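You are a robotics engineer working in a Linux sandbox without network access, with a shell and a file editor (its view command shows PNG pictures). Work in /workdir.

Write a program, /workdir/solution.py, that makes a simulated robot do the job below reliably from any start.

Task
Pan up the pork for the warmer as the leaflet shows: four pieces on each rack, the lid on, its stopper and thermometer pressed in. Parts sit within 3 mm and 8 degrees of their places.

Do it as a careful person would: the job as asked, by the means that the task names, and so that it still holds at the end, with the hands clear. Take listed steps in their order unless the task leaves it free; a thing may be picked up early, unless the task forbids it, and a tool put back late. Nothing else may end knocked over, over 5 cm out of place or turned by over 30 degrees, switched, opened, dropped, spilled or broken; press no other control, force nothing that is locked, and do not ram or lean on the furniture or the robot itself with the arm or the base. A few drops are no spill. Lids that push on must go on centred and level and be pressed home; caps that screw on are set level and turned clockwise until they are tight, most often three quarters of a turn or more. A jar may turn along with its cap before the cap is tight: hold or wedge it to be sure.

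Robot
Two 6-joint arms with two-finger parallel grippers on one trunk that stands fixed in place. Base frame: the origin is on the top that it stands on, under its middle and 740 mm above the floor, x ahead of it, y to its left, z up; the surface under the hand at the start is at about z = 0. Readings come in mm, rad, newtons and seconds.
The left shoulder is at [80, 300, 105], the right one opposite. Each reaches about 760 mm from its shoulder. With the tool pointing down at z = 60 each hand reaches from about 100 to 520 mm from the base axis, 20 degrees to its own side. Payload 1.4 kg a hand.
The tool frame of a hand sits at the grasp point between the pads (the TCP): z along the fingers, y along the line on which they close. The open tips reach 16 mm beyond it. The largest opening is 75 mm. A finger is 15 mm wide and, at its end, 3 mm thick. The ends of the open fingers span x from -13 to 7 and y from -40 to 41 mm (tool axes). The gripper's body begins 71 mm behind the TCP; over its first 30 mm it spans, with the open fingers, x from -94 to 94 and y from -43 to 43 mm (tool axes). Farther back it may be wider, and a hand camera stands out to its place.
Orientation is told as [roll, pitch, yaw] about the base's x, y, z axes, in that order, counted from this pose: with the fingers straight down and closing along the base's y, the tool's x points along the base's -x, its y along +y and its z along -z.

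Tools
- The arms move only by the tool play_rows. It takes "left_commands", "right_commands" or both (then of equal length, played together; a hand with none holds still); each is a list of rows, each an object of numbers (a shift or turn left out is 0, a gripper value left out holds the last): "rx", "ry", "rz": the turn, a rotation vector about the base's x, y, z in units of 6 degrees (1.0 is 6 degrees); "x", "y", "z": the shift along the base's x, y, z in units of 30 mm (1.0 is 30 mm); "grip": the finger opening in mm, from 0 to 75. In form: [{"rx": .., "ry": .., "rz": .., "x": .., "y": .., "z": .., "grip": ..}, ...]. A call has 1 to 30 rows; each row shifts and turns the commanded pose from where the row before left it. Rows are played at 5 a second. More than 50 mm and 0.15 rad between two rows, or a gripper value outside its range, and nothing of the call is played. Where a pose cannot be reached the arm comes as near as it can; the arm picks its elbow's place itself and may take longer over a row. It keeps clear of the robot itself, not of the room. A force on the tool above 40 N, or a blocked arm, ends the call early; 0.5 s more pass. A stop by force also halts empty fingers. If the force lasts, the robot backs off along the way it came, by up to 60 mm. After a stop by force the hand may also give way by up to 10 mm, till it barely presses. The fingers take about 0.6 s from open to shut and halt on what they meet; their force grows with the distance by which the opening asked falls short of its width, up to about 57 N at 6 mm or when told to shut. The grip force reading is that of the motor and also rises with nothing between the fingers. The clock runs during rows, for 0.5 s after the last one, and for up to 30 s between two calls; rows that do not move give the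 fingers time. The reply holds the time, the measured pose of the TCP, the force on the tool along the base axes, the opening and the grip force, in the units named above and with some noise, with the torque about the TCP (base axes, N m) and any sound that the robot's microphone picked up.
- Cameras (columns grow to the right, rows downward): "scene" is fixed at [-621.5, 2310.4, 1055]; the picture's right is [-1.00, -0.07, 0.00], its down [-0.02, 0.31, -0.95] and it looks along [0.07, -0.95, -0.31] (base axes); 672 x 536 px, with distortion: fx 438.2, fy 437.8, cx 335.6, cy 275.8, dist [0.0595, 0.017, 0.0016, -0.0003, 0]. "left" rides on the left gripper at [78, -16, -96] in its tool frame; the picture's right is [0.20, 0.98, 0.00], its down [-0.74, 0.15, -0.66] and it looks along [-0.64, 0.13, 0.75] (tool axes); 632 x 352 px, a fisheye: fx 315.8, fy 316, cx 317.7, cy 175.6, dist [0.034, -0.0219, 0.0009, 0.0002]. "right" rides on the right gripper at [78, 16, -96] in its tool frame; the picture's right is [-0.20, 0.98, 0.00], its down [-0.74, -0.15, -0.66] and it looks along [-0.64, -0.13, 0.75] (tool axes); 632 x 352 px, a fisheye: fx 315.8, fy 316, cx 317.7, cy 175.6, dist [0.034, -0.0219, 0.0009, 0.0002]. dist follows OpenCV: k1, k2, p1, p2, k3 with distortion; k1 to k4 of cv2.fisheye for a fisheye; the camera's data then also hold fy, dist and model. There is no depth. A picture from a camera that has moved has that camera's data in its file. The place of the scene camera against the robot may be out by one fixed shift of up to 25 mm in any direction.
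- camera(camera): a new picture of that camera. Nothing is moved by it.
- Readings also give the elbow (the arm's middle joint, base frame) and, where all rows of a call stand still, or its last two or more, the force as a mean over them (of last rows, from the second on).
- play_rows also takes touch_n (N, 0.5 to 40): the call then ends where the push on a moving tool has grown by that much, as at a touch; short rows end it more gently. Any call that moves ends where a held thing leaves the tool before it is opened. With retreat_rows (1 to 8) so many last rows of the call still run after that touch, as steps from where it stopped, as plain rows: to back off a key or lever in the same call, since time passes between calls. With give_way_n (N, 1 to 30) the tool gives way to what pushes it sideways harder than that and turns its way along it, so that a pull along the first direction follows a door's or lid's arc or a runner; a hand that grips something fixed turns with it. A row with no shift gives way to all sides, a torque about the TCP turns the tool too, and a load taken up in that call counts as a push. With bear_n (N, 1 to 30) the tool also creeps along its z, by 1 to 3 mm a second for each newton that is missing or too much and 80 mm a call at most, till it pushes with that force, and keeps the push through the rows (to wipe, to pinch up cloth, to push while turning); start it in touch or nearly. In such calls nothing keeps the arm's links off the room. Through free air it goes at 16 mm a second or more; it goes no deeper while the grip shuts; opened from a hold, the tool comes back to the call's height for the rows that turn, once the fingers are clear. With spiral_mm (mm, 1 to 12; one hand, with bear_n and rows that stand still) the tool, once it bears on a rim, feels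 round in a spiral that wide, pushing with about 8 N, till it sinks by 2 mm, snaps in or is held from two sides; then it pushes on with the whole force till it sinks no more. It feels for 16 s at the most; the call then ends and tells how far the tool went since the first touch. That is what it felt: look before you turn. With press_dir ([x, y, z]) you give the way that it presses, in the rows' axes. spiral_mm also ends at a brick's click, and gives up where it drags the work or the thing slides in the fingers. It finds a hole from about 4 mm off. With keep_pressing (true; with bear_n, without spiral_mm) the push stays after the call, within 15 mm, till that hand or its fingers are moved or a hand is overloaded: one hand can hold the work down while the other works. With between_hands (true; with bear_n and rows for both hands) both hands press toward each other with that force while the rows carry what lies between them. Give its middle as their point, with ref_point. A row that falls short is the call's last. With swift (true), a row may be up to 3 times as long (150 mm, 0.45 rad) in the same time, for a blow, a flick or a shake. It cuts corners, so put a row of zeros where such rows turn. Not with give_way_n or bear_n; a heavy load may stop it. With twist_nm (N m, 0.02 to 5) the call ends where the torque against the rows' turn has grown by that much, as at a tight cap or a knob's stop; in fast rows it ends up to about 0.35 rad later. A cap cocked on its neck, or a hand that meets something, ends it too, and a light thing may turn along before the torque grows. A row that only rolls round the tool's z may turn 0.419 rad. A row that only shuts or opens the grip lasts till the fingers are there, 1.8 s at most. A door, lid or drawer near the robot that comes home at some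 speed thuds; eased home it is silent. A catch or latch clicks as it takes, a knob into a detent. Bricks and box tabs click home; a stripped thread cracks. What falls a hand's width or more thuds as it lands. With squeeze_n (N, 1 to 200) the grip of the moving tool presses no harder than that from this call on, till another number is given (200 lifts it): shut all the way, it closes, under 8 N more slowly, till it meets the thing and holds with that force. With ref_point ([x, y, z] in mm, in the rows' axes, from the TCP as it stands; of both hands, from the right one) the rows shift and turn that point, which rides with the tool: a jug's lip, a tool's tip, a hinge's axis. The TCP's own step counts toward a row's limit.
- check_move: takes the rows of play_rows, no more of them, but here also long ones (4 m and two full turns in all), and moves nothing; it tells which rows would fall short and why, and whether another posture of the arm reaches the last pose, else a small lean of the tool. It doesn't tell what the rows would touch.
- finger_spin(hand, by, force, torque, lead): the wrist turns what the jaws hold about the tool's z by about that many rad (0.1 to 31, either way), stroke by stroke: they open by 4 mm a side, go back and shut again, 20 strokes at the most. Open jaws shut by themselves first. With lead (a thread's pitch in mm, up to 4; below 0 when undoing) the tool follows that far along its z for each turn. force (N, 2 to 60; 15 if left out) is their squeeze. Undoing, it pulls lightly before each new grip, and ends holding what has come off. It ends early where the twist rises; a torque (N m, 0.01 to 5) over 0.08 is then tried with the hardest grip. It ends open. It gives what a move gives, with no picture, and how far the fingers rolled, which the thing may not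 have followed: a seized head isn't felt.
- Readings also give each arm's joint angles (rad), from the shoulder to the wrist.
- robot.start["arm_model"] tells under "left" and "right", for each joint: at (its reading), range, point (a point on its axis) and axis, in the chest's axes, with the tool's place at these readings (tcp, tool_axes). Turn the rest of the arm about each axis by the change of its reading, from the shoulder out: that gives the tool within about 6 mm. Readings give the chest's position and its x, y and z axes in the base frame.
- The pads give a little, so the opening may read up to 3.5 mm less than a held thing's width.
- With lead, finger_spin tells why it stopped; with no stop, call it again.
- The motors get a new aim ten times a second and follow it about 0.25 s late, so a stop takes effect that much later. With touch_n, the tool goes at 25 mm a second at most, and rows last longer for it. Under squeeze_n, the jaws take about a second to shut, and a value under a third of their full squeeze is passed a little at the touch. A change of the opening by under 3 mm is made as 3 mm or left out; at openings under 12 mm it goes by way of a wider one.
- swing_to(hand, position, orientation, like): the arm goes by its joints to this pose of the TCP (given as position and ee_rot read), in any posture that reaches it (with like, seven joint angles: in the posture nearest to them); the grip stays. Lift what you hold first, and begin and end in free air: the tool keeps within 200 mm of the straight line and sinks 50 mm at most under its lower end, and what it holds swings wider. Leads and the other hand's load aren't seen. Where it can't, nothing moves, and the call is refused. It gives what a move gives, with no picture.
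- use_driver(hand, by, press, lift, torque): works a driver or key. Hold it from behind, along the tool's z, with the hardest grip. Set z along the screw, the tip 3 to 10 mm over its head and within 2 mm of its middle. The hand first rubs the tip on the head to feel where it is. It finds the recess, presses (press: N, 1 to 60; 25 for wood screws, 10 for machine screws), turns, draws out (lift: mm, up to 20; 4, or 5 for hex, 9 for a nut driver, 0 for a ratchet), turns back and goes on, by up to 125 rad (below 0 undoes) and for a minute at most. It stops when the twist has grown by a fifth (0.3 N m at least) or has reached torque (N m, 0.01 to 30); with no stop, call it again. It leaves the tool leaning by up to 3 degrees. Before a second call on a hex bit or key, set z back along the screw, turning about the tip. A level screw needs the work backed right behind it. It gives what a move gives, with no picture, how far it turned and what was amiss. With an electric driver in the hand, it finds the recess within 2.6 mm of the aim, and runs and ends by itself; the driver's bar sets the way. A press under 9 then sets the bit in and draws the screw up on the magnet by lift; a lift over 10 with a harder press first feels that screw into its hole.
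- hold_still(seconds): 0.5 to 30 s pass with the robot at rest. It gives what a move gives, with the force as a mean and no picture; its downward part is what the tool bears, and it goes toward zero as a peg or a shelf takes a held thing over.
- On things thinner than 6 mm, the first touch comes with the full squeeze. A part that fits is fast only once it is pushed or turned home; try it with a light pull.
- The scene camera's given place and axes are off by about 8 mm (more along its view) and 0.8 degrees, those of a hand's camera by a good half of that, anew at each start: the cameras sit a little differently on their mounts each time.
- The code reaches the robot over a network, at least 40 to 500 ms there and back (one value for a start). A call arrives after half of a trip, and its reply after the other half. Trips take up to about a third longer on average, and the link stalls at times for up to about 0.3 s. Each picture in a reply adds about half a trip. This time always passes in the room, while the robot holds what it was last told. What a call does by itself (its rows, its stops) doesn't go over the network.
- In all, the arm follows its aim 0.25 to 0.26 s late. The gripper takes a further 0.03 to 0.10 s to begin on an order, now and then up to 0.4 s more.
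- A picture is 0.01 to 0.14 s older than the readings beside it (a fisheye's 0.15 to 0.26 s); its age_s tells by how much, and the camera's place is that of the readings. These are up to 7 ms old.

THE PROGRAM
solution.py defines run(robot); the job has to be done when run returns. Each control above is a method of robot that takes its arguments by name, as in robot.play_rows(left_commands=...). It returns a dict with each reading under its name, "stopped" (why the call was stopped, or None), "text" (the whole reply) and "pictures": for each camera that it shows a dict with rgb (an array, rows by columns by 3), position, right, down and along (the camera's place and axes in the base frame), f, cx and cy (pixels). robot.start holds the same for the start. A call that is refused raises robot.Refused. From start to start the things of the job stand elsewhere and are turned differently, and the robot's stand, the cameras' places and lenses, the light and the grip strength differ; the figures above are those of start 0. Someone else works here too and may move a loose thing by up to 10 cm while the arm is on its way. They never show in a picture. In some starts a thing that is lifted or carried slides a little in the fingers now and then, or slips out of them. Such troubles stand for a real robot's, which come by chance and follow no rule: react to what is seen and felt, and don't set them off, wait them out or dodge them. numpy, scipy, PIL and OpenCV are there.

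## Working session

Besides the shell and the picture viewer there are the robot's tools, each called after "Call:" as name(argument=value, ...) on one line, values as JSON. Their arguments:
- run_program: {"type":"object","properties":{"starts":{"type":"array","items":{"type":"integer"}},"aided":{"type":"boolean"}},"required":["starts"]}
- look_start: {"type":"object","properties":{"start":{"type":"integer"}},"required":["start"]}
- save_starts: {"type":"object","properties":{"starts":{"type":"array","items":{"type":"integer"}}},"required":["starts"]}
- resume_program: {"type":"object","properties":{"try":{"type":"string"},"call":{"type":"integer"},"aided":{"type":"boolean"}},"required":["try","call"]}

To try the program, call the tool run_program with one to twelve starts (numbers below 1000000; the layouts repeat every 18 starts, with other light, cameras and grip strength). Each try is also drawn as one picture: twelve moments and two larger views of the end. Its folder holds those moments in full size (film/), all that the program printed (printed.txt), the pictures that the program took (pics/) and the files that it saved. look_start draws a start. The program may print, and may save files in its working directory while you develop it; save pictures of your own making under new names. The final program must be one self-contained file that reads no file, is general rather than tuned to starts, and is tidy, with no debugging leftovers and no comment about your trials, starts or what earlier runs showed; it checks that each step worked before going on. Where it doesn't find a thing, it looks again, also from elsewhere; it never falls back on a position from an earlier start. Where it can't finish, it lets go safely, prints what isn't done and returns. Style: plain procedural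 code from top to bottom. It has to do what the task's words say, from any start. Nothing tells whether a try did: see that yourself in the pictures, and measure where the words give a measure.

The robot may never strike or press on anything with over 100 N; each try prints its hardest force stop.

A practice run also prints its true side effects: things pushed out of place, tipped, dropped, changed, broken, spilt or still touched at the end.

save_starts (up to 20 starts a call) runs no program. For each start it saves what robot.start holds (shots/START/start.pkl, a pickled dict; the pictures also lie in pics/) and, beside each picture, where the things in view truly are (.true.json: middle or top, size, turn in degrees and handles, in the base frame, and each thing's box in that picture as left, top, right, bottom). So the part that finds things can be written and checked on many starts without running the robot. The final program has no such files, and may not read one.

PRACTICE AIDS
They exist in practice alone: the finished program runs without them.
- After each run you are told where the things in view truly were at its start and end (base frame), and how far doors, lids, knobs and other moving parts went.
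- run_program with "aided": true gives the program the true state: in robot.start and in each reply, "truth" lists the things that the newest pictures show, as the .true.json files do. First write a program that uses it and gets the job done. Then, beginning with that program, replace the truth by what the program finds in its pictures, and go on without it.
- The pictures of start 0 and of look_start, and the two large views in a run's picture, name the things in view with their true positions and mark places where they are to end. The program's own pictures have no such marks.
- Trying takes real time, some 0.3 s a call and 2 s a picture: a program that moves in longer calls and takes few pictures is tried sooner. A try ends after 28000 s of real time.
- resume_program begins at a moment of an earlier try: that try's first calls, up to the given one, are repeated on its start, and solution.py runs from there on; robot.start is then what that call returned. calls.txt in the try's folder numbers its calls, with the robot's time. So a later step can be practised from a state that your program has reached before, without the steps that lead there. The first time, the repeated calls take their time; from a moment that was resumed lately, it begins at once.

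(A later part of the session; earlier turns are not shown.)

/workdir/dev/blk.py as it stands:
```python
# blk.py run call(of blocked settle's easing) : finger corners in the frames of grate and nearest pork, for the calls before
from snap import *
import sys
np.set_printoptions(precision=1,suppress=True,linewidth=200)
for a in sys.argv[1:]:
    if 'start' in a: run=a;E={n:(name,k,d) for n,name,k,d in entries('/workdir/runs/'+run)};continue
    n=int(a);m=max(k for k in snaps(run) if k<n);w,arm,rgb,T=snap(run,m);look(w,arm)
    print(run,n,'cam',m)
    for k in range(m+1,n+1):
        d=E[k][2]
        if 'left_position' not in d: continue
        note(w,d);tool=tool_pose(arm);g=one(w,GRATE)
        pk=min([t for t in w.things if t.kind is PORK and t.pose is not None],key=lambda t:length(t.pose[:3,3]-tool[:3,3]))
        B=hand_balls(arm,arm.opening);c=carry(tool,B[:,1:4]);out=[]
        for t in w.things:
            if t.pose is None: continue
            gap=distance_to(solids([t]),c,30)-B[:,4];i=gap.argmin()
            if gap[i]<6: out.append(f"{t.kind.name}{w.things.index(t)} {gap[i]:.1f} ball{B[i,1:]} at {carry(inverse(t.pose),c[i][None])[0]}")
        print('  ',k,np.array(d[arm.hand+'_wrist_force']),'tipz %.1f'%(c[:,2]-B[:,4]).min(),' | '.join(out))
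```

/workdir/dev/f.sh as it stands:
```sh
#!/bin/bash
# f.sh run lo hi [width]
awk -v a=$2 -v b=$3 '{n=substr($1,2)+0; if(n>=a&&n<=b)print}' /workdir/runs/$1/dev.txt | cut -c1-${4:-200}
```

```bash
cd /workdir; dev/f.sh 025_start74 240 300 200; echo; dev/f.sh 025_start74 423 445 300; echo; dev/f.sh 025_start74 745 775 200; OMP_NUM_THREADS=1 python3 dev/blk.py 025_start74 266 278 759
```

```text
[241 412s]   look gra:0.5/0.74/4 low:0.3/0.96/1 the:1.0/0.49/1 pan:0.5/0.56/1 hol:0.3/0.52/4 | pork True err [0.3 0.9 0. ] yaw -0.0 tilt 0/0
[243 422s]   look gra:0.3/0.82/5 lid:0.6/0.76/1 pan:0.6/0.74/1 | pork True err [0.3 0.9 0. ] yaw -0.0 tilt 0/0
[243 422s]   MEASURE [ 45.  13. 249.] [100   0   0   0   0   0   0   0]
[245 424s]   look gra:0.2/0.68/6 lid:0.8/0.67/2 | pork True err [ 0.  -0.3  0. ] yaw -0.0 tilt 0/0
[245 424s]   MEASURE [-32.  -0. 212.] [100   0   0   0   0   0   0   0]
[245 424s]   SHAPE 13 [100   0   0   0   0   0   0   0] true 0
[245 424s] INSPECT pork 13 err [0.3 0.9 0. ] yaw -0.0 tilt 0/0 => err [-0.4  0.1 -0.5] yaw -0.0 tilt 0/0
[245 424s] PLAN left pork 13 [267.   1.  17.] -> [219. 340.  13.]  cost 13.1 lean 22 tilt 10 true 0 cpu 103
[248 443s]   look gra:0.6/0.71/7 the:1.0/0.65/11 pan:0.2/0.60/6 hol:0.3/0.55/4 | pork True err [-0.7  0.2 -0.5] yaw -0.0 tilt 0/0
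[252 450s]   settle 2  [-1.8 -2.1 -0.1] [ 0.4  0.3 -1.7] 0.2 deg [0.0, -1.0, 0.1]
[253 451s]   grip (0, 25) 42.9 25.2
[253 451s]   PINCH 42.9 [100   0   0   0   0   0   0   0] [100   0   0   0   0   0   0   0]
[254 451s]   mottle True 330 err [ 0.3  1.8 -0.8] yaw -0.1 tilt 0/0
[259 462s]   track True [-0.5  0. ] -2 err [ 3.9 -0.7 -0.3] yaw -0.6 tilt 3/2
[259 462s]   look low:0.3/0.86/2 tal:0.5/0.75/0 sto:0.6/0.72/1 pan:0.2/0.62/2 | None
[260 464s]   settle 1  [ 5.  -2.7  3.4] [-0.6 -0.1  0.6] 0.4 deg [-0.7, -0.3, -1.5]
[262 467s]   track True [-0.5  0.5] -1 err [ 3.3 -1.2 -1.3] yaw -0.5 tilt 1/2
[262 467s]   look low:0.3/0.82/2 tal:0.5/0.72/3 pan:0.2/0.83/1 | None
[266 472s]   settle 4 BLOCKED [-2.2  1.1  4.5] [-2.1  1.7  3.4] 0.5 deg [-0.3, -0.6, 2.1]
[266 472s] PRINT setback: the pork meets something above its place
[270 476s]   track True [-0.  0.] -1 err [ 3.4 -0.5 -0.4] yaw -0.6 tilt 0/1
[270 476s]   look low:0.4/0.87/1 tal:0.5/0.74/0 sto:0.2/0.48/2 pan:0.2/0.66/1 | None
[270 476s]   settle 0  [-0.1  0.5  0.4] [-0.1  0.5  0.4] 0.2 deg None
[272 479s]   track True [-0.5  0.5] -1 err [ 2.9 -0.3 -0.1] yaw 0.2 tilt 0/1
[272 479s]   look low:0.3/0.81/1 tal:0.5/0.70/2 pan:0.2/0.83/1 | None
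[278 487s]   settle 6 BLOCKED [-0.5 -0.1  2.8] [-1.4 -0.2  2.9] 0.2 deg [0.6, 1.7, 0.1]
[278 487s] PRINT setback: the pork meets something above its place
[283 498s]   track True [0. 0.] 0 err [-0.2  1.7 -0.4] yaw -0.5 tilt 1/1
[283 498s]   look gra:0.5/0.50/2 the:1.0/0.67/9 hol:1.0/0.67/12 | None
[283 498s]   settle 0  [ 0.3 -0.5  4.6] [ 0.3 -0.5  4.6] 0.9 deg None
[285 501s]   track True [0. 0.] 0 err [ 0.2  1.5 -1.3] yaw 0.2 tilt 0/1
[285 501s]   look gra:0.5/0.45/2 the:0.7/0.54/4 hol:0.9/0.71/19 | None
[290 507s]   settle 5  [-1.  -0.7  0.7] [-0.4 -0.3  0.3] 0.4 deg [0.3, -0.9, -1.3]
[292 510s]   settle 1  [0.2 0.2 3.1] [ 0.1  0.5 -0. ] 0.1 deg [-0.3, 0.5, -1.8]
[293 511s]   grip (50,) 49.8 0.1
[296 514s]   look gra:0.5/0.64/0 the:1.0/0.64/5 pan:0.2/0.49/4 hol:0.9/0.71/9 | pork True err [1.3 1.2 0. ] yaw 0.3 tilt 0/0
[298 517s]   look low:0.7/0.85/2 pan:0.8/0.74/2 | pan True err [-0.1 -1.4  0.1] yaw -0.2 tilt 0/0
[298 517s] INSPECT pan 0 err [ 0.1 -1.4  0.1] yaw -0.0 tilt 0/0 => err [-0.1 -1.4  0.1] yaw -0.2 tilt 0/0
[300 526s]   look gra:0.5/0.77/9 low:0.3/0.95/2 pan:0.6/0.62/3 | pork True err [1.3 1.2 0. ] yaw 0.3 tilt 0/0
[300 526s]   MEASURE [ 44.   1. 246.] [100   0   0   0   0   0   0   0]

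[423 713s]   look gra:0.4/0.79/5 | pork True err [-1.1  1.9 -0.8] yaw 1.6 tilt 4/0
[423 713s]   MEASURE [-35. -10. 228.] [100   0   0   0   0   0   0   0]
[423 713s]   SHAPE 12 [95  0  5  0  0  0  0  0] true 0
[423 713s] INSPECT pork 12 err [ 2.1  0.6 -0.8] yaw 1.6 tilt 4/0 => err [-0.9  0.4  0. ] yaw 1.6 tilt 0/0
[423 713s] PLAN right pork 12 [ 185. -189.   18.] -> [223. 129.  65.]  cost 2.1 lean 30 tilt 0 true 0 cpu 133
[426 726s]   look gra:0.6/0.74/4 hol:0.6/0.58/12 | pork True err [-0.8  0.2  0. ] yaw 1.6 tilt 0/0
[428 730s]   settle 0  [ 0.4  0.9 -0.8] [ 0.4  0.9 -0.8] 0.4 deg [-0.3, 0.1, -0.1]
[429 732s]   grip (0, 25) 41.0 20.3
[429 732s]   PINCH 41.0 [95  0  5  0  0  0  0  0] [100   0   0   0   0   0   0   0]
[430 732s]   mottle True 312 err [-0.8 -0.7  0. ] yaw 1.1 tilt 0/0
[433 738s]   TEXT None | ['right hand out of reach, approached as far as the arm can: row 12 (row 12: the arm would meet the other arm; short by 7.0 mm and 0.017 rad)'] [[-0.6, -0.8, -2.5]]
[433 738s] PRINT setback: the right arm fell short of its goal
[435 740s]   TEXT None | ['right hand out of reach, approached as far as the arm can: row 1 (row 1: the arm would meet the other arm; short by 4.0 mm and 0.0 rad)'] [[-0.4, -1.1, -2.3]]
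[436 741s]   TEXT None | ['right hand out of reach, approached as far as the arm can: row 2 (row 2: the arm would meet the other arm; short by 4.0 mm and 0.017 rad)'] [[-0.5, -0.3, -1.7]]
[437 741s]   track True [0. 0.] 0 err [-2.1  0.1 -1.2] yaw 0.6 tilt 1/0
[437 741s]   look gra:0.4/0.88/7 tal:0.6/0.86/2 pan:0.6/0.75/1 | None
[438 742s]   settle 1  [-2.9 -4.6  1.5] [-1.7 -2.   0.4] 0.4 deg [-0.8, -1.5, -1.8]
[440 745s]   track True [0. 0.] 0 err [-2.6  0.7 -1.6] yaw 0.7 tilt 0/1
[440 745s]   look gra:0.3/0.90/7 tal:0.7/0.80/6 pan:0.6/0.61/2 | None
[441 746s]   settle 1  [-0.9  0.6  1.1] [-0.2  0.4  0.1] 0.2 deg [-0.8, -0.1, -1.2]
[442 748s]   settle 0  [-0.  -0.4  0.1] [-0.  -0.4  0.1] 0.2 deg [-0.2, 0.4, -0.6]
[443 749s]   grip (56,) 55.9 0.1
[445 752s]   TEXT None | ['right hand out of reach, approached as far as the arm can: row 3 (row 3: the arm would meet the other arm; short by 11.0 mm and 0.0 rad)'] [[0.3, 0.4, 0.2]]

[747 1234s]   look sto:1.0/0.98/0 hol:1.0/0.74/9 | stopper True err [ 1.6 -1.7  0.8] yaw 0.0 tilt 1/0
[749 1237s]   look sto:1.0/0.89/0 hol!:0.3/0.32/2 | stopper True err [ 1.6 -1.5  0.8] yaw 0.0 tilt 1/0
[749 1237s]   REST stopper err [ 1.7 -1.5  0.8] yaw 0.0 tilt 1/0
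[749 1237s] INSPECT stopper 15 no truth => err [ 1.7 -1.5  0.8] yaw 0.0 tilt 1/0
[749 1237s] PLAN left stopper 15 [508.  38.   2.] -> [220. 306. 126.]  cost 7.7 lean 25 tilt -0 true 0 cpu 230
[752 1254s]   look gra:0.2/0.68/3 sto:1.0/0.94/2 the:1.0/0.65/2 hol:1.0/0.63/11 | stopper True err [ 1.5 -1.   0.8] yaw 0.0 tilt 1/0
[755 1258s]   look sto:1.0/0.87/8 the:1.0/0.63/3 hol:1.0/0.54/20 | None
[759 1264s]   settle 4 BLOCKED [ 0.9 -0.6  5. ] [ 0.6 -1.1  5.4] 0.9 deg [-2.5, 0.4, 0.1]
[759 1264s] PRINT setback: the fingers did not get round the stopper
[759 1264s] RECOVER <run_path>.Setback: the fingers did not get round the stopper
[760 1264s]   grip (26,) 25.8 0.0
[764 1272s]   look gra:0.3/0.67/3 sto:1.0/0.98/1 the:1.0/0.65/4 hol:0.8/0.79/4 | stopper True err [ 3.5 -2.2  0.8] yaw 0.0 tilt 1/0
[766 1275s]   look gra:0.2/0.86/3 sto:1.0/0.92/0 the:0.3/0.74/5 hol:0.6/0.38/3 | stopper True err [ 3.2 -2.  -0.4] yaw 0.0 tilt 1/0
[766 1275s]   REST stopper err [ 3.  -1.9 -0.1] yaw 0.0 tilt 1/0
[766 1275s] INSPECT stopper 15 err [ 1.1 -1.1  0.6] yaw 0.0 tilt 1/0 => err [ 3.  -1.9 -0.1] yaw 0.0 tilt 1/0
[766 1275s] PLAN left stopper 15 [510.  38.   1.] -> [220. 306. 126.]  cost 8.1 lean 29 tilt 0 true 0 cpu 238
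[768 1285s]   look gra:0.5/0.78/10 sto:1.0/0.92/2 the:0.5/0.54/3 hol:1.0/0.56/6 | stopper True err [ 2.7 -1.8 -0.8] yaw 0.0 tilt 1/0
[771 1289s]   look gra:0.3/0.59/8 sto:1.0/0.88/1 hol:0.8/0.51/5 | None
[772 1290s]   settle 1  [-0.   0.   2.4] [-0.   0.   2.4] 0.2 deg [-1.3, 0.5, 0.6]
[773 1291s]   grip (0, 200) 15.2 53.5
025_start74 266 cam 262
   263 [ 0.8 -0.8  4.7] tipz 30.8 pan0 -0.3 ball[-76.  -41.3 -54.    5.5] at [ 61.8 -89.2  65.2] | pork13 -2.1 ball[ -5.3 -22.7  14.5   1.4] at [  1.  -20.8   7. ]
   264 [-0.9  2.5  9.6] tipz 29.2 pan0 -0.8 ball[-76.  -41.3 -54.    5.5] at [ 61.8 -89.2  64.7] | pork13 -2.1 ball[ -5.3 -22.7  14.5   1.4] at [  1.  -20.8   7. ]
   265 [-0.7  2.   8. ] tipz 29.2 pan0 -0.9 ball[-76.  -41.3 -54.    5.5] at [ 61.8 -89.1  64.6] | pork13 -2.1 ball[ -5.3 -22.7  14.5   1.4] at [  1.  -20.8   7. ]
   266 [-0.3 -0.6  2.1] tipz 30.0 pan0 -0.4 ball[-76.  -41.3 -54.    5.5] at [ 61.9 -89.   65.1] | pork13 -2.1 ball[ -5.3 -22.7  14.5   1.4] at [  1.  -20.8   7. ]
025_start74 278 cam 272
   273 [-0.7  1.4  2.6] tipz 28.7 pan0 -0.4 ball[-76.  -41.3 -54.    5.5] at [ 59.9 -90.7  65.1] | pork13 -2.1 ball[ -5.3 -22.7  14.5   1.4] at [  1.  -20.8   7. ]
   274 [-0.8 -0.1  3. ] tipz 29.3 pan0 -0.8 ball[-76.  -41.3 -54.    5.5] at [ 60.  -90.2  64.7] | pork13 -2.1 ball[ -5.3 -22.7  14.5   1.4] at [  1.  -20.8   7. ]
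   275 [-0.4 -0.8  3.4] tipz 29.5 pan0 -0.8 ball[-76.  -41.3 -54.    5.5] at [ 60.  -90.4  64.7] | pork13 -2.1 ball[ -5.3 -22.7  14.5   1.4] at [  1.  -20.8   7. ]
   276 [-1.5  1.8  7.5] tipz 29.5 pan0 -0.8 ball[-76.  -41.3 -54.    5.5] at [ 59.8 -90.3  64.7] | pork13 -2.1 ball[ -5.3 -22.7  14.5   1.4] at [  1.  -20.8   7. ]
   277 [ 0.6 -0.2  5.5] tipz 28.9 pan0 -0.8 ball[-76.  -41.3 -54.    5.5] at [ 59.7 -90.4  64.7] | pork13 -2.1 ball[ -5.3 -22.7  14.5   1.4] at [  1.  -20.8   7. ]
   278 [0.6 1.7 0.1] tipz 29.5 pan0 -0.5 ball[-76.  -41.3 -54.    5.5] at [ 59.8 -89.8  65. ] | pork13 -2.1 ball[ -5.3 -22.7  14.5   1.4] at [  1.  -20.8   7. ]
025_start74 759 cam 755
   756 [ 0.3 -0.4  4.5] tipz 22.9 holder5 0.8 ball[  0.4 -14.6  10.    1.9] at [ 62.6 -21.9  30.7] | stopper15 4.2 ball[ 0.4 14.6 10.   1.9] at [ 7.5 12.4 29.2]
   757 [-1.1  0.6  6.8] tipz 22.4 holder5 0.5 ball[  0.4 -14.6  10.    1.9] at [ 62.4 -21.7  30.2] | stopper15 3.9 ball[ 0.4 14.6 10.   1.9] at [ 7.3 12.2 28.7]
   758 [-4.   2.4  4.4] tipz 21.7 holder5 1.1 ball[  0.4 -14.6  10.    1.9] at [ 63.  -21.4  29.6] | stopper15 4.2 ball[  0.4 -14.6  10.    1.9] at [ -7.6 -12.5  28.2]
   759 [-2.5  0.4  0.1] tipz 22.7 holder5 0.2 ball[  0.4 -14.8  10.    1.9] at [ 62.  -21.3  30.8] | stopper15 3.6 ball[ 0.4 14.8 10.   1.9] at [ 7.2 12.  29.1]
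```

```bash
cd /workdir; dev/f.sh 025_start97 705 740 200; grep -m1 -A18 SURVEY runs/025_start97/dev.txt | grep therm; grep "FOLLOW therm\|REST therm" runs/025_start97/dev.txt; echo;  dev/f.sh 025_start90 370 420 200
```

```text
[706 1134s]   settle 3  [-1.1  0.8 -1.1] [ 0.7 -0.5  0.1] 0.2 deg [0.0, -1.0, 0.2]
[712 1142s]   TEXT stopped in row 3 (right hand): the arm was blocked; the commanded pose is now the measured one | ['heard: snap', 'stops so far: 1'] [[1.6, 1.8, -0.7]]
[712 1142s] PRESS True calls 5 from z 131.2 moved [ 1.2 -0.8 -5.9]
[713 1143s]   grip (31,) 31.1 0.0
[716 1146s]   look lid:0.5/0.44/1 sto:0.8/0.78/1 hol:0.7/0.69/24 | stopper True err [-2.3 -1.8  0.5] yaw -0.0 tilt 0/0
[716 1146s] PLACED stopper [0.8 0.3 0.4] TRUE off [ 0.5 -1.5] z [125.0, 154.0] yaw -27 tilt 0
[719 1155s]   look lid:0.4/0.58/2 sto:1.0/0.96/1 | lid True err [-2.   0.4 -0.1] yaw -0.4 tilt 1/0
[721 1158s]   look lid:0.8/0.57/6 sto:1.0/0.92/1 | lid True err [-2.   0.9  0. ] yaw -0.5 tilt 1/0
[721 1158s] INSPECT lid 4 err [-2.3  0.6 -0.1] yaw -0.4 tilt 1/0 => err [-2.   0.9  0. ] yaw -0.5 tilt 1/0 [1.6 0.8 0.6] TRUE off [ 2. -2.] z [55.0, 168.0] yaw 0 tilt 0
[723 1162s]   look lid:0.5/0.60/10 sto:1.0/0.97/3 | stopper True err [-1.9 -1.7  0.6] yaw -0.0 tilt 0/0
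[723 1162s] INSPECT stopper 15 err [-1.9 -1.5  0.6] yaw -0.0 tilt 0/0 => err [-1.9 -1.7  0.6] yaw -0.0 tilt 0/0 [1.3 0.  0.6] TRUE off [ 0.5 -1.6] z [125.0, 154.0] yaw -27 tilt 0
[726 1181s]   look gra:0.2/0.91/1 the:1.0/0.68/19 | thermometer True err [-0.9 -2.9 23.2] yaw -0.0 tilt 176/0
[728 1183s]   look gra:0.3/0.84/3 the:1.0/0.69/17 | thermometer True err [-1.4 -2.4 23.7] yaw -0.0 tilt 177/0
[728 1183s]   REST thermometer err [-1.2 -2.6 23.8] yaw -0.0 tilt 177/0
[728 1183s] INSPECT thermometer 16 no truth => err [-1.2 -2.6 23.8] yaw -0.0 tilt 177/0
[728 1183s] PLAN right thermometer 16 [ 330. -287.   62.] -> [118. -45.   2.] RELAY cost 15.0 lean 74 tilt 74 true 0 cpu 245
[730 1204s]   FOLLOW thermometer 16 True [  3.4  -2.5 -61.7] err [ 1.5 -4.6  0. ] yaw -0.0 tilt 1/0
[730 1204s]   look gra:0.2/0.64/2 the!:1.0/0.30/6 the:1.0/0.44/0 | thermometer True err [ 1.5 -4.6  0. ] yaw -0.0 tilt 1/0
[732 1208s]   look gra:0.4/0.77/5 the:1.0/0.54/6 hol:0.7/0.59/14 | thermometer True err [-0.6 -4.3  0.8] yaw -0.0 tilt 1/0
[734 1211s]   look gra:0.6/0.85/6 the:1.0/0.48/4 hol:0.9/0.50/22 | thermometer True err [-1.4 -4.   1.1] yaw -0.0 tilt 1/0
[734 1211s]   REST thermometer err [-1.5 -3.7  1.3] yaw -0.0 tilt 1/0
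[734 1211s] INSPECT thermometer 16 err [ 1.5 -4.6  0. ] yaw -0.0 tilt 1/0 => err [-1.5 -3.7  1.3] yaw -0.0 tilt 1/0
[734 1211s] PLAN left thermometer 16 [ 330. -289.    1.] -> [330. 329. 113.]  cost 2.9 lean 48 tilt 1 true 0 cpu 253
[737 1227s]   look gra:0.3/0.56/4 the:1.0/0.52/4 hol!:0.2/0.27/5 | thermometer True err [-0.8 -2.8  0.8] yaw -0.0 tilt 1/0
[740 1231s]   look gra!:0.2/0.30/5 the!:1.0/0.29/3 | None
[740 1231s]   settle 0  [-0.7  0.  -0.5] [-0.7  0.  -0.5] 0.2 deg None
[42 70s]     thermometer [ 330. -286.   57.] 1 err [-0.4 -0.5 18.7] yaw -0.0 tilt 176/0
[728 1183s]   REST thermometer err [-1.2 -2.6 23.8] yaw -0.0 tilt 177/0
[730 1204s]   FOLLOW thermometer 16 True [  3.4  -2.5 -61.7] err [ 1.5 -4.6  0. ] yaw -0.0 tilt 1/0
[734 1211s]   REST thermometer err [-1.5 -3.7  1.3] yaw -0.0 tilt 1/0

[371 536s]   look low:0.4/0.72/2 tal:0.7/0.72/1 pan:0.4/0.65/2 | pork True err [-1.5  2.4  0.2] yaw -0.1 tilt 0/0
[371 536s]   MEASURE [-40.   5. 210.] [100   0   0   0   0   0   0   0]
[373 540s]   look gra:0.4/0.64/2 low:0.4/0.75/3 pan:0.5/0.77/2 | pork True err [-1.7  2.5  0.2] yaw -0.1 tilt 0/0
[373 540s]   MEASURE [ 47.  -8. 250.] [100   0   0   0   0   0   0   0]
[373 540s]   SHAPE 11 [100   0   0   0   0   0   0   0] true 0
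[373 540s] INSPECT pork 11 err [-1.5  2.4  0.2] yaw -0.1 tilt 0/0 => err [-1.6  2.3  0.2] yaw -0.1 tilt 0/0 [1.1 0.1 0.1] TRUE off [-0.3 -2.1] z [13.0, 53.0] yaw 0 tilt 0
[375 542s]   look low:0.3/0.77/1 lid:0.6/0.64/3 pan:0.3/0.62/1 | pork True err [-1.5 -2.  -0.9] yaw -0.0 tilt 0/0
[375 542s]   MEASURE [-42.   1. 219.] [100   0   0   0   0   0   0   0]
[377 544s]   look low:0.3/0.74/2 lid:0.5/0.75/1 pan:0.4/0.52/1 | pork True err [ 0.4 -1.9 -0.9] yaw -0.0 tilt 0/0
[377 544s]   MEASURE [ 39.   0. 229.] [100   0   0   0   0   0   0   0]
[377 544s]   SHAPE 12 [100   0   0   0   0   0   0   0] true 0
[377 544s] INSPECT pork 12 err [-1.5 -2.  -0.9] yaw -0.0 tilt 0/0 => err [ 0.3 -1.7 -0.9] yaw -0.0 tilt 0/0 [1.1 0.1 0.2] TRUE off [0.3 1.1] z [13.0, 53.0] yaw 0 tilt 0
[379 546s]   look low:0.4/0.85/2 lid:0.6/0.69/1 pan:0.3/0.65/2 lea:0.2/0.88/0 | pork True err [-0.9  2.5 -0.6] yaw -0.1 tilt 0/0
[379 546s]   MEASURE [-43.   8. 241.] [100   0   0   0   0   0   0   0]
[381 548s]   look low:0.3/0.87/1 lid:0.7/0.72/1 pan:0.4/0.59/1 | pork True err [-0.6  1.7 -0.6] yaw -0.1 tilt 0/0
[381 548s]   MEASURE [ 38.  -4. 212.] [100   0   0   0   0   0   0   0]
[381 548s]   SHAPE 13 [100   0   0   0   0   0   0   0] true 0
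[381 548s] INSPECT pork 13 err [-0.9  2.5 -0.6] yaw -0.1 tilt 0/0 => err [-0.7  1.6 -0.6] yaw -0.1 tilt 0/0 [1.  0.1 0.2] TRUE off [-1.  -0.5] z [13.0, 53.0] yaw 0 tilt 0
[383 552s]   look tal:0.9/0.84/2 pan:0.2/0.83/0 lea:0.4/0.89/1 | tall rack True err [-0.  -3.4 -0.2] yaw -0.7 tilt 0/0
[383 552s] INSPECT tall rack 3 err [-0.  -3.4 -0.2] yaw -0.6 tilt 0/0 => err [-0.  -3.4 -0.2] yaw -0.7 tilt 0/0
[383 552s] PLAN left tall rack 3 [411. 600.   0.] -> [306. 318.   4.]  cost 2.3 lean 20 tilt 0 true 0 cpu 90
[385 557s]   look tal:0.8/0.75/5 pan:0.3/0.70/2 lea:0.5/0.60/2 | tall rack True err [ 0.3 -3.1 -0.4] yaw -0.8 tilt 0/0
[388 561s]   look tal:0.6/0.67/4 lea:0.3/0.71/2 | None
[388 561s]   settle 0  [ 0.4 -0.3  0.6] [ 0.4 -0.3  0.6] 0.5 deg None
[389 562s]   grip (0, 200) 3.7 56.7
[391 565s]   TEXT stopped in row 6 (left hand): the held thing left the tool; the commanded pose is now the measured one | [] [[-1.2, 0.2, -0.9]]
[391 565s] PRINT setback: the left arm was stopped: stopped in row 6 (left hand): the held thing left the tool; the commanded pose is now the measured one
[391 565s] RECOVER <run_path>.Setback: the left arm was stopped: stopped in row 6 (left hand): the held thing left the tool; the commanded pose is now the measured one
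[393 568s]   grip (36,) 36.0 0.0
[395 573s]   look tal:0.9/0.82/1 lea:0.4/0.92/1 | tall rack True err [-1.1 -4.3  1. ] yaw -0.1 tilt 1/0
[395 573s] INSPECT tall rack 3 err [ 0.9 -4.2 -0.3] yaw -0.7 tilt 0/0 => err [-1.1 -4.3  1. ] yaw -0.1 tilt 1/0
[395 573s] PLAN left tall rack 3 [413. 603.   1.] -> [306. 318.   4.]  cost 4.0 lean 24 tilt -0 true 0 cpu 92
[397 580s]   look tal:0.7/0.77/7 pan:0.3/0.63/4 lea:0.5/0.68/2 | tall rack True err [ 0.1 -3.3 -1.1] yaw -0.2 tilt 0/0
[400 584s]   look tal:0.6/0.69/6 pan:0.2/0.63/1 lea:0.3/0.66/2 | None
[402 586s]   settle 2  [ 0.8 -0.7  1.1] [-0.5 -1.1 -1.5] 0.5 deg [-0.4, -0.4, -1.2]
[403 587s]   grip (0, 200) 3.7 56.9
[407 595s]   held False [0. 0. 0.] [0. 0. 0.] err [-2.5  1.  -1.3] yaw -0.1 tilt 1/1
[407 595s]   look pan:0.4/0.51/3 | None
[408 597s]   settle 1  [ 2.4  0.3 -1.8] [-0.  -0.6 -0.5] 0.3 deg [-0.3, 0.5, -1.7]
[410 600s]   held True [-1.5  0.3  0.5] [-0.3 -0.5 -0.2] err [-3.  -1.1 -2. ] yaw 0.2 tilt 1/0
[410 600s]   look  | None
[412 603s]   settle 2  [-2.6  0.8  2.4] [ 0.3  0.  -0.6] 0.5 deg [0.2, -0.9, -1.6]
[415 607s]   settle 2  [-0.7 -0.4 -0.6] [-0.6  0.  -0.7] 0.2 deg [0.0, 0.0, -2.4]
[416 608s]   grip (36,) 35.6 0.2
[419 611s]   look tal:0.9/0.87/1 pan:0.5/0.83/5 | tall rack True err [-3.1 -1.1 -1.7] yaw -0.3 tilt 1/0
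[419 611s] PLACED tall rack [1.2 1.2 0.5] TRUE off [1. 1.] z [4.0, 97.0] yaw 0 tilt 0
```

```bash
cd /workdir; ls; wc -l src/*.py; cat dev/mk.sh; grep -n "edges=edges\|found=belief" src/*.py; grep -n "\.edges\|\.found" src/*.py
```

```text
dev
pics
runs
shots
solution.py
src
start0
v
   183 src/a_base.py
   162 src/b_models.py
   170 src/c_fit.py
    73 src/d_search.py
   291 src/e_filter.py
   173 src/f_find.py
    88 src/f_roll.py
   127 src/g_space.py
   145 src/h_move.py
   270 src/i_look.py
   261 src/j_plan.py
   235 src/k_handle.py
   111 src/l_job.py
  2289 total
#!/bin/bash
# [MODE=x] mk.sh [run call] : development build;  mk.sh final : clean build
cd /workdir
cat src/[a-y]_*.py > solution.py
[ "$1" = final ] && exit
cat dev/shim.py >> solution.py
[ -n "$1" ] && sed -i "s|^_RESUME = None|_RESUME = ('/workdir/runs/$1', $2)|" solution.py
[ -n "$CAP" ] && sed -i "s|^_CAP = .*|_CAP = $CAP|" solution.py
[ -n "$MODE" ] && sed -i "s|^_MODE = None|_MODE = '$MODE'|" solution.py
python3 -c "import solution"
src/c_fit.py:160:                  score=(belief.max(1).mean() - chance) / (1 - chance), share=share, edges=edges, found=belief.max(1))
src/c_fit.py:13:    return carry_edges(pose, np.vstack([kind.edges] + outline(kind, (inverse(pose) @ camera)[:3, 3])))
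src/d_search.py:42:        edges[len(kind.edges):, 2] = edges[len(kind.edges):, 2].mean()
```

```bash
cd /workdir; cat src/a_base.py src/f_find.py
```

```text
"""Pan up the pork: two racks with four pieces each, then the lid, its stopper and its thermometer.

Lengths are in mm and poses are 4 x 4 matrices in the frame of the table.  The hand cameras fit
models of the parts; one Kalman filter holds the poses of the parts and the errors of both arms.
"""
import re
from contextlib import suppress
from itertools import chain, islice, product

import cv2
import numpy as np
from scipy.sparse.csgraph import dijkstra
from scipy.spatial.transform import Rotation


class Record:
    """A bag of named values."""

    def __init__(self, **values):
        vars(self).update(values)


class Setback(Exception):
    """A step went wrong in a way that a fresh look and another try may mend."""


# ------------------------------------------------------------------ poses

UP = np.array([0.0, 0.0, 1.0])
DEG = np.pi / 180


def shift(x=0.0, y=0.0, z=0.0):
    pose = np.eye(4)
    pose[:3, 3] = x, y, z
    return pose


def turn(axis, angle):
    """Rotation about axis 0, 1 or 2; an array of angles gives a stack of poses."""
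    angle = np.asarray(angle, float)
    pose = np.zeros(angle.shape + (4, 4))
    i, j = (axis + 1) % 3, (axis + 2) % 3
    pose[..., axis, axis] = pose[..., 3, 3] = 1
    pose[..., i, i] = pose[..., j, j] = np.cos(angle)
    pose[..., j, i] = np.sin(angle)
    pose[..., i, j] = -np.sin(angle)
    return pose


def inverse(pose):
    return np.linalg.inv(pose)


def carry(pose, points):
    return points @ np.swapaxes(pose[..., :3, :3], -1, -2) + pose[..., None, :3, 3]


def nudge(pose, step):
    """Shift a pose by step[:3] and turn it about its own origin by the rotation vector step[3:]."""
    moved = pose.copy()
    moved[:3, :3] = cv2.Rodrigues(np.array(step[3:], float))[0] @ pose[:3, :3]
    moved[:3, 3] += step[:3]
    return moved


def difference(pose, origin):
    """The step that nudges origin to pose."""
    rotation = Rotation.from_matrix(pose[:3, :3] @ origin[:3, :3].T)
    return np.r_[pose[:3, 3] - origin[:3, 3], rotation.as_rotvec()]


def heading(pose):
    return np.arctan2(pose[1, 0], pose[0, 0])


def is_level(pose):
    return abs(pose[2, 2]) > 0.99


def length(vectors):
    return np.sqrt(np.sum(np.square(vectors), axis=-1))


def unit(vectors):
    return vectors / (length(vectors)[..., None] + 1e-9)


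# ------------------------------------------------------------------ arms

SIDE = {"left": 1.0, "right": -1.0}
JOINT_LOW = np.array([-2.583, -1.536, 0.40, -1.536, 0.25, -2.059])
JOINT_HIGH = np.array([3.019, 2.059, 3.054, 1.536, 2.89, 2.059])
UPPER_ARM, FOREARM, ELBOW_BEND = 264.0, np.hypot(60, 245), np.arctan2(60, 245)
TCP_FROM_WRIST = np.array([44.0, 0.0, 166.3])
FINGERS_DOWN = turn(1, np.pi)


def mount(hand):
    return shift(60, 300 * SIDE[hand], 105)


def links(hand, joints):
    """Frames of the six links and of the tool, for one set of joint angles or a stack of them."""
    side, q = SIDE[hand], np.moveaxis(np.asarray(joints, float), -1, 0)
    frames = [mount(hand) @ turn(2, -side * q[0])]
    for step in (shift(20) @ turn(1, q[1]), shift(z=UPPER_ARM) @ turn(1, q[2]),
                 shift(-60, 0, 245) @ turn(1, q[3]), shift(z=74) @ turn(0, side * (np.pi / 2 - q[4])),
                 turn(2, -side * q[5]), shift(*TCP_FROM_WRIST)):
        frames.append(frames[-1] @ step)
    return np.stack(frames, -3)


def solve_joints(hand, tool):
    """Joint angles for tool poses; NaN where the wrist is out of reach."""
    side = SIDE[hand]
    wrist = tool[..., :3, 3] - tool[..., :3, :3] @ TCP_FROM_WRIST - mount(hand)[:3, 3]
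    azimuth = np.arctan2(wrist[..., 1], wrist[..., 0])
    local = turn(2, -azimuth) @ tool
    pitch = np.arctan2(local[..., 0, 2], local[..., 2, 2]) % (2 * np.pi)
    swing = np.arcsin(np.clip(-local[..., 1, 2], -1, 1))
    rest = turn(0, -swing) @ turn(1, -pitch) @ local
    out = np.hypot(wrist[..., 0], wrist[..., 1]) - 20 - 74 * np.sin(pitch)
    rise = wrist[..., 2] - 74 * np.cos(pitch)
    cosine = (out ** 2 + rise ** 2 - UPPER_ARM ** 2 - FOREARM ** 2) / (2 * UPPER_ARM * FOREARM)
    bend = np.arccos(np.where(np.abs(cosine) < 1, cosine, np.nan))
    shoulder = np.arctan2(out, rise) - np.arctan2(FOREARM * np.sin(bend), UPPER_ARM + FOREARM * np.cos(bend))
    elbow = bend + ELBOW_BEND
    return np.stack([-side * azimuth, shoulder, elbow, pitch - shoulder - elbow, np.pi / 2 - side * swing,
                     -side * np.arctan2(rest[..., 1, 0], rest[..., 0, 0])], -1)


def joint_room(joints):
    """Angle left to the nearest joint limit; negative where there is no solution."""
    return np.nan_to_num(np.minimum(joints - JOINT_LOW, JOINT_HIGH - joints).min(-1), nan=-1.0)


def joint_axes(hand, frames):
    side = SIDE[hand]
    return np.stack([frames[..., link, :3, axis] * sign for link, (axis, sign) in
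                     enumerate([(2, -side), (1, 1), (1, 1), (1, 1), (0, -side), (2, -side)])], -2)


def weight_torques(hand, frames, load=0.0):
    """Torque in N m that the arm's own weight and a load in kg put on each joint."""
    origins = frames[..., :3, 3]
    along = frames[..., 6, :3, 2]
    masses = [(1, 1.47, (origins[..., 1, :] + origins[..., 2, :]) / 2),
              (2, 0.98, (origins[..., 2, :] + origins[..., 3, :]) / 2),
              (3, 0.46, (origins[..., 3, :] + origins[..., 4, :]) / 2),
              (4, 0.35, origins[..., 4, :] + 10 * along),
              (5, 0.60, origins[..., 4, :] + 80 * along), (5, load, origins[..., 6, :])]
    axes, torques = joint_axes(hand, frames), np.zeros(frames.shape[:-3] + (6,))
    for link, mass, centre in masses:
        lever = centre[..., None, :] - origins[..., :link + 1, :]
        torques[..., :link + 1] += 9.81e-3 * mass * (lever[..., 0] * axes[..., :link + 1, 1]
                                                     - lever[..., 1] * axes[..., :link + 1, 0])
    return torques


# ------------------------------------------------------------------ cameras

FOCAL, CENTRE = np.array([315.8, 316.0]), np.array([317.7, 175.6])
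DISTORTION = (0.034, -0.0219, 0.0009, 0.0002)
WIDTH, HEIGHT = 632, 352


def camera_mount(hand):
    side = SIDE[hand]
    axes = [[0.2028 * side, 0.9792, 0], [-0.7386, 0.1529 * side, -0.6566], [-0.643, 0.1332 * side, 0.7542]]
    pose = shift(78, -16.2 * side, -96.3)
    pose[:3, :3] = Rotation.from_matrix(np.transpose(axes)).as_matrix()
    return pose


def project(points):
    """Pixels of points given in the frame of a hand camera."""
    radius = np.hypot(points[..., 0], points[..., 1]) + 1e-9
    angle = np.minimum(np.arctan2(radius, points[..., 2]), 1.5)
    bent = angle * np.polyval(DISTORTION[::-1] + (1.0,), angle ** 2)
    return CENTRE + FOCAL * points[..., :2] * (bent / radius)[..., None]


# ------------------------------------------------------------------ finding things

WANTED = [PAN, GRATE, LOW_RACK, TALL_RACK, LID, HOLDER, LEAFLET] + [PORK] * 8 + [STOPPER, THERMOMETER]
SMALL = ("pork", "stopper", "thermometer")
ON_TABLE = np.array([60, 60, 0.3, 0.1 * DEG, 0.1 * DEG, 0.5])
ASLANT = np.array([60, 60, 8, 4 * DEG, 4 * DEG, 0.5])
BELLY = np.array(list(product(np.linspace(-44, 44, 23), (-12, 0, 12), [0])))
SLOPES = (turn(1, np.arange(-26, 27, 2)[:, None] * DEG) @ turn(0, np.arange(-12, 13, 4) * DEG)).reshape(-1, 4, 4)


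def supports(world, thing):
    skipped = [thing] + [arm.held for arm in world.arms.values()]
    return solids(other for other in world.things
                  if other not in skipped and other.kind in (GRATE, PAN, LID, LOW_RACK, TALL_RACK))


def doubt(world, thing, pose):
    """The sizes of the errors of a pose that a search has given; pork may lie aslant on an edge."""
    kind = thing.kind
    if kind is PORK:
        ends = carry(pose, np.array([(x, 0, 0) for x in np.linspace(-52, 52, 9)]))
        gaps = distance_to(supports(world, thing), ends, 5)
        level = gaps.max() < 3 or (gaps.min() > 5 and abs(pose[2, 3]) < 3)
        return np.array([12, 12, 2, 1 * DEG, 1 * DEG, 12 * DEG] if level else [12, 12, 4, 3 * DEG, 6 * DEG, 12 * DEG])
    if kind.name in SMALL:
        return np.r_[12, 12, 5, (2 * DEG, 2 * DEG, 0.01) if is_level(pose) else (4 * DEG, 4 * DEG, 15 * DEG)]
    return ASLANT if thing.handled else ON_TABLE


def middle(kind, pose):
    return carry(pose, UP[None] * (kind.slabs[:, 2] + kind.slabs[:, 5]).max() / 2)[0]


def foot(kind, pose):
    """The point under a thing's origin that is level with its lowest part."""
    return np.r_[pose[:2, 3], carry(pose, np.vstack(kind.bodies))[:, 2].min() if len(kind.rests) > 1 else pose[2, 3]]


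def onto_support(world, thing, pose, eye):
    """Slide a small thing along the line of sight until it stands on something."""
    if thing.kind.name not in SMALL:
        return pose
    ray, point = middle(thing.kind, pose) - eye, foot(thing.kind, pose)
    steps = (np.arange(150, -1, -3.0) - point[2])[:, None] / ray[2] * ray
    stands = np.r_[distance_to(supports(world, thing), point + steps[:-1], 1) < 1, True]
    return shift(*steps[stands.argmax()]) @ pose


def lying_like(rest, pose):
    """The pose at the spot and with the heading of pose that has the height and the tilt of rest."""
    return shift(*pose[:2, 3], rest[2, 3]) @ turn(2, heading(pose) - heading(rest)) @ shift(*-rest[:3, 3]) @ rest


def at_rest(world, thing, pose):
    """Let a piece of pork tilt and sink until it lies as low as what is under it allows."""
    if thing.kind is not PORK:
        return pose
    flat, levels = lying_like(shift(), pose), np.arange(0, pose[2, 3] + 22, 1.0)
    gaps = distance_to(supports(world, thing), carry(flat, BELLY * [1, 1, 0])[:, None] + np.outer(levels, UP), 1)
    lifts = (np.where(gaps < 0.5, levels - gaps, 0).max(1) - carry(SLOPES, BELLY)[..., 2]).max(1)
    lowest = np.argmin(lifts + 5 * SLOPES[:, 2, 2])
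    return shift(z=lifts[lowest]) @ flat @ SLOPES[lowest]


def sightings(world, view, things, centre, radius, floor=0.0):
    """Search one picture for things of these kinds; gives the fits that are worth a closer look."""
    aim(world, view)
    cache, results = {}, []
    for thing, rest in [(thing, rest) for thing in things for rest in thing.kind.rests]:
        kind, upright = thing.kind, rest is thing.kind.rests[0]
        for pose in search(view, kind, shift(z=floor) @ rest, centre, radius, 9 if kind is PORK else 3, cache):
            pose = at_rest(world, thing, onto_support(world, thing, pose, view.camera[:3, 3]))
            effect = arm_effect(world, view.arm, view.joints, pose[:3, 3])
            spread = (effect @ world.spread @ effect.T + turned_spread(pose, doubt(world, thing, pose))
                      + fit_noise(kind, pose[:3, 3] - view.camera[:3, 3]))
            found = fit(view, kind, pose, spread, blinds(world, thing)[:1], pose if upright else None)
            if found.score < 0.6 * kind.needed or found.surprise > 20:
                continue
            if kind.twins:
                found = best_twin(view, kind, found.pose, blinds(world, thing)[:1])[1]
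            score = found.score * (1 if upright else 0.85)
            if score > kind.needed and found.share > 0.35:
                results.append(Record(kind=kind, view=view, rest=pose, seen=inverse(view.camera) @ found.pose,
                                      quality=score * np.sqrt(found.share)))
    return sorted(results, key=lambda sighting: -sighting.quality)


def headed_like(pose, like):
    return pose @ turn(2, np.pi) if pose[:3, 0] @ like[:3, 0] < 0 else pose


def seen_pose(world, sighting):
    """Where a sighting puts its thing now."""
    aim(world, sighting.view)
    return sighting.view.camera @ sighting.seen


def adopt(world, thing, sighting):
    """Start a thing's estimate from a sighting, unless another thing is there."""
    pose = seen_pose(world, sighting)
    others = solids(other for other in world.things if other is not thing and other.kind is not HOLDER)
    if distance_to(others, middle(thing.kind, pose)[None], 0)[0] < 0:
        return False
    rest = at_rest(world, thing, lying_like(sighting.rest, pose))
    forget(world, thing, rest, doubt(world, thing, rest))
    return observe(world, sighting.view, thing, pose).good


def agreement(world, views, thing):
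    """Fit a thing in all views, nearest first; how much more speaks for its being there than against it."""
    ordered = sorted(views, key=lambda view: length(view.camera[:3, 3] - thing.pose[:3, 3]))
    fits = [observe(world, view, thing) for view in ordered if length(view.camera[:3, 3] - thing.pose[:3, 3]) < 680]
    return sum(found.share * (1 if found.good else -1) for found in fits)


def sight_table(world, views, things):
    """Search what each view shows of the table."""
    kinds = list({thing.kind.name: thing for thing in things}.values())
    results = []
    for view in views:
        ahead = view.camera[:3, 2] - 0.15 * view.camera[:3, 1]
        centre = view.camera[:3, 3] + ahead * min(view.camera[2, 3] / max(-ahead[2], 0.1), 500)
        results += sightings(world, view, kinds, centre, 390)
    return sorted(results, key=lambda sighting: -sighting.quality)


def calibrate(world, landmarks, candidates):
    """Learn the arms' errors from sightings of the parts that can be told from a single picture."""
    left = candidates
    for _ in range(2):
        waiting, left = left, []
        for sighting in waiting:
            thing, memory = next(thing for thing in landmarks if thing.kind is sighting.kind), remember(world)
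            if thing.pose is None:
                agrees = adopt(world, thing, sighting)
            else:
                agrees = observe(world, sighting.view, thing, headed_like(seen_pose(world, sighting), thing.pose)).good
            if not agrees:
                recall(world, memory)
                left.append(sighting)
    for thing in landmarks:
        thing.pose = None
    world.spread *= 4


def identify(world, views, things, candidates):
    """Give each thing the best of the sightings that the other views bear out."""
    for thing in things:
        for sighting in [sighting for sighting in candidates if sighting.kind is thing.kind]:
            candidates.remove(sighting)
            memory = remember(world)
            if adopt(world, thing, sighting) and agreement(world, views, thing) > 0.5:
                break
            recall(world, memory)


def choose_rest(world, views, thing):
    """A small part may have fallen over: of the ways in which it may lie, take the one that matches the views best."""
    kind, memory, outcomes = thing.kind, remember(world), []
    centre, eye = middle(kind, thing.pose), views[0].camera[:3, 3]
    rests = [turn(2, yaw) @ rest for rest in kind.rests for yaw in np.arange(0, 1 if is_level(rest) else 360, 20) * DEG]
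    for rest in [None, *rests]:
        if rest is not None:
            pose = onto_support(world, thing, shift(*centre - middle(kind, rest)) @ rest, eye)
            forget(world, thing, pose, doubt(world, thing, pose) * [0.6, 0.6, 0.5, 1, 1, 1])
        for view in views:
            observe(world, view, thing)
        match = sum(examine(world, view, thing).score for view in views) + 0.1 * (rest is None)
        outcomes.append((match - 0.1 * max(-4 - foot(kind, thing.pose)[2], 0), remember(world)))
        recall(world, memory)
    recall(world, max(outcomes, key=lambda outcome: outcome[0])[1])
```

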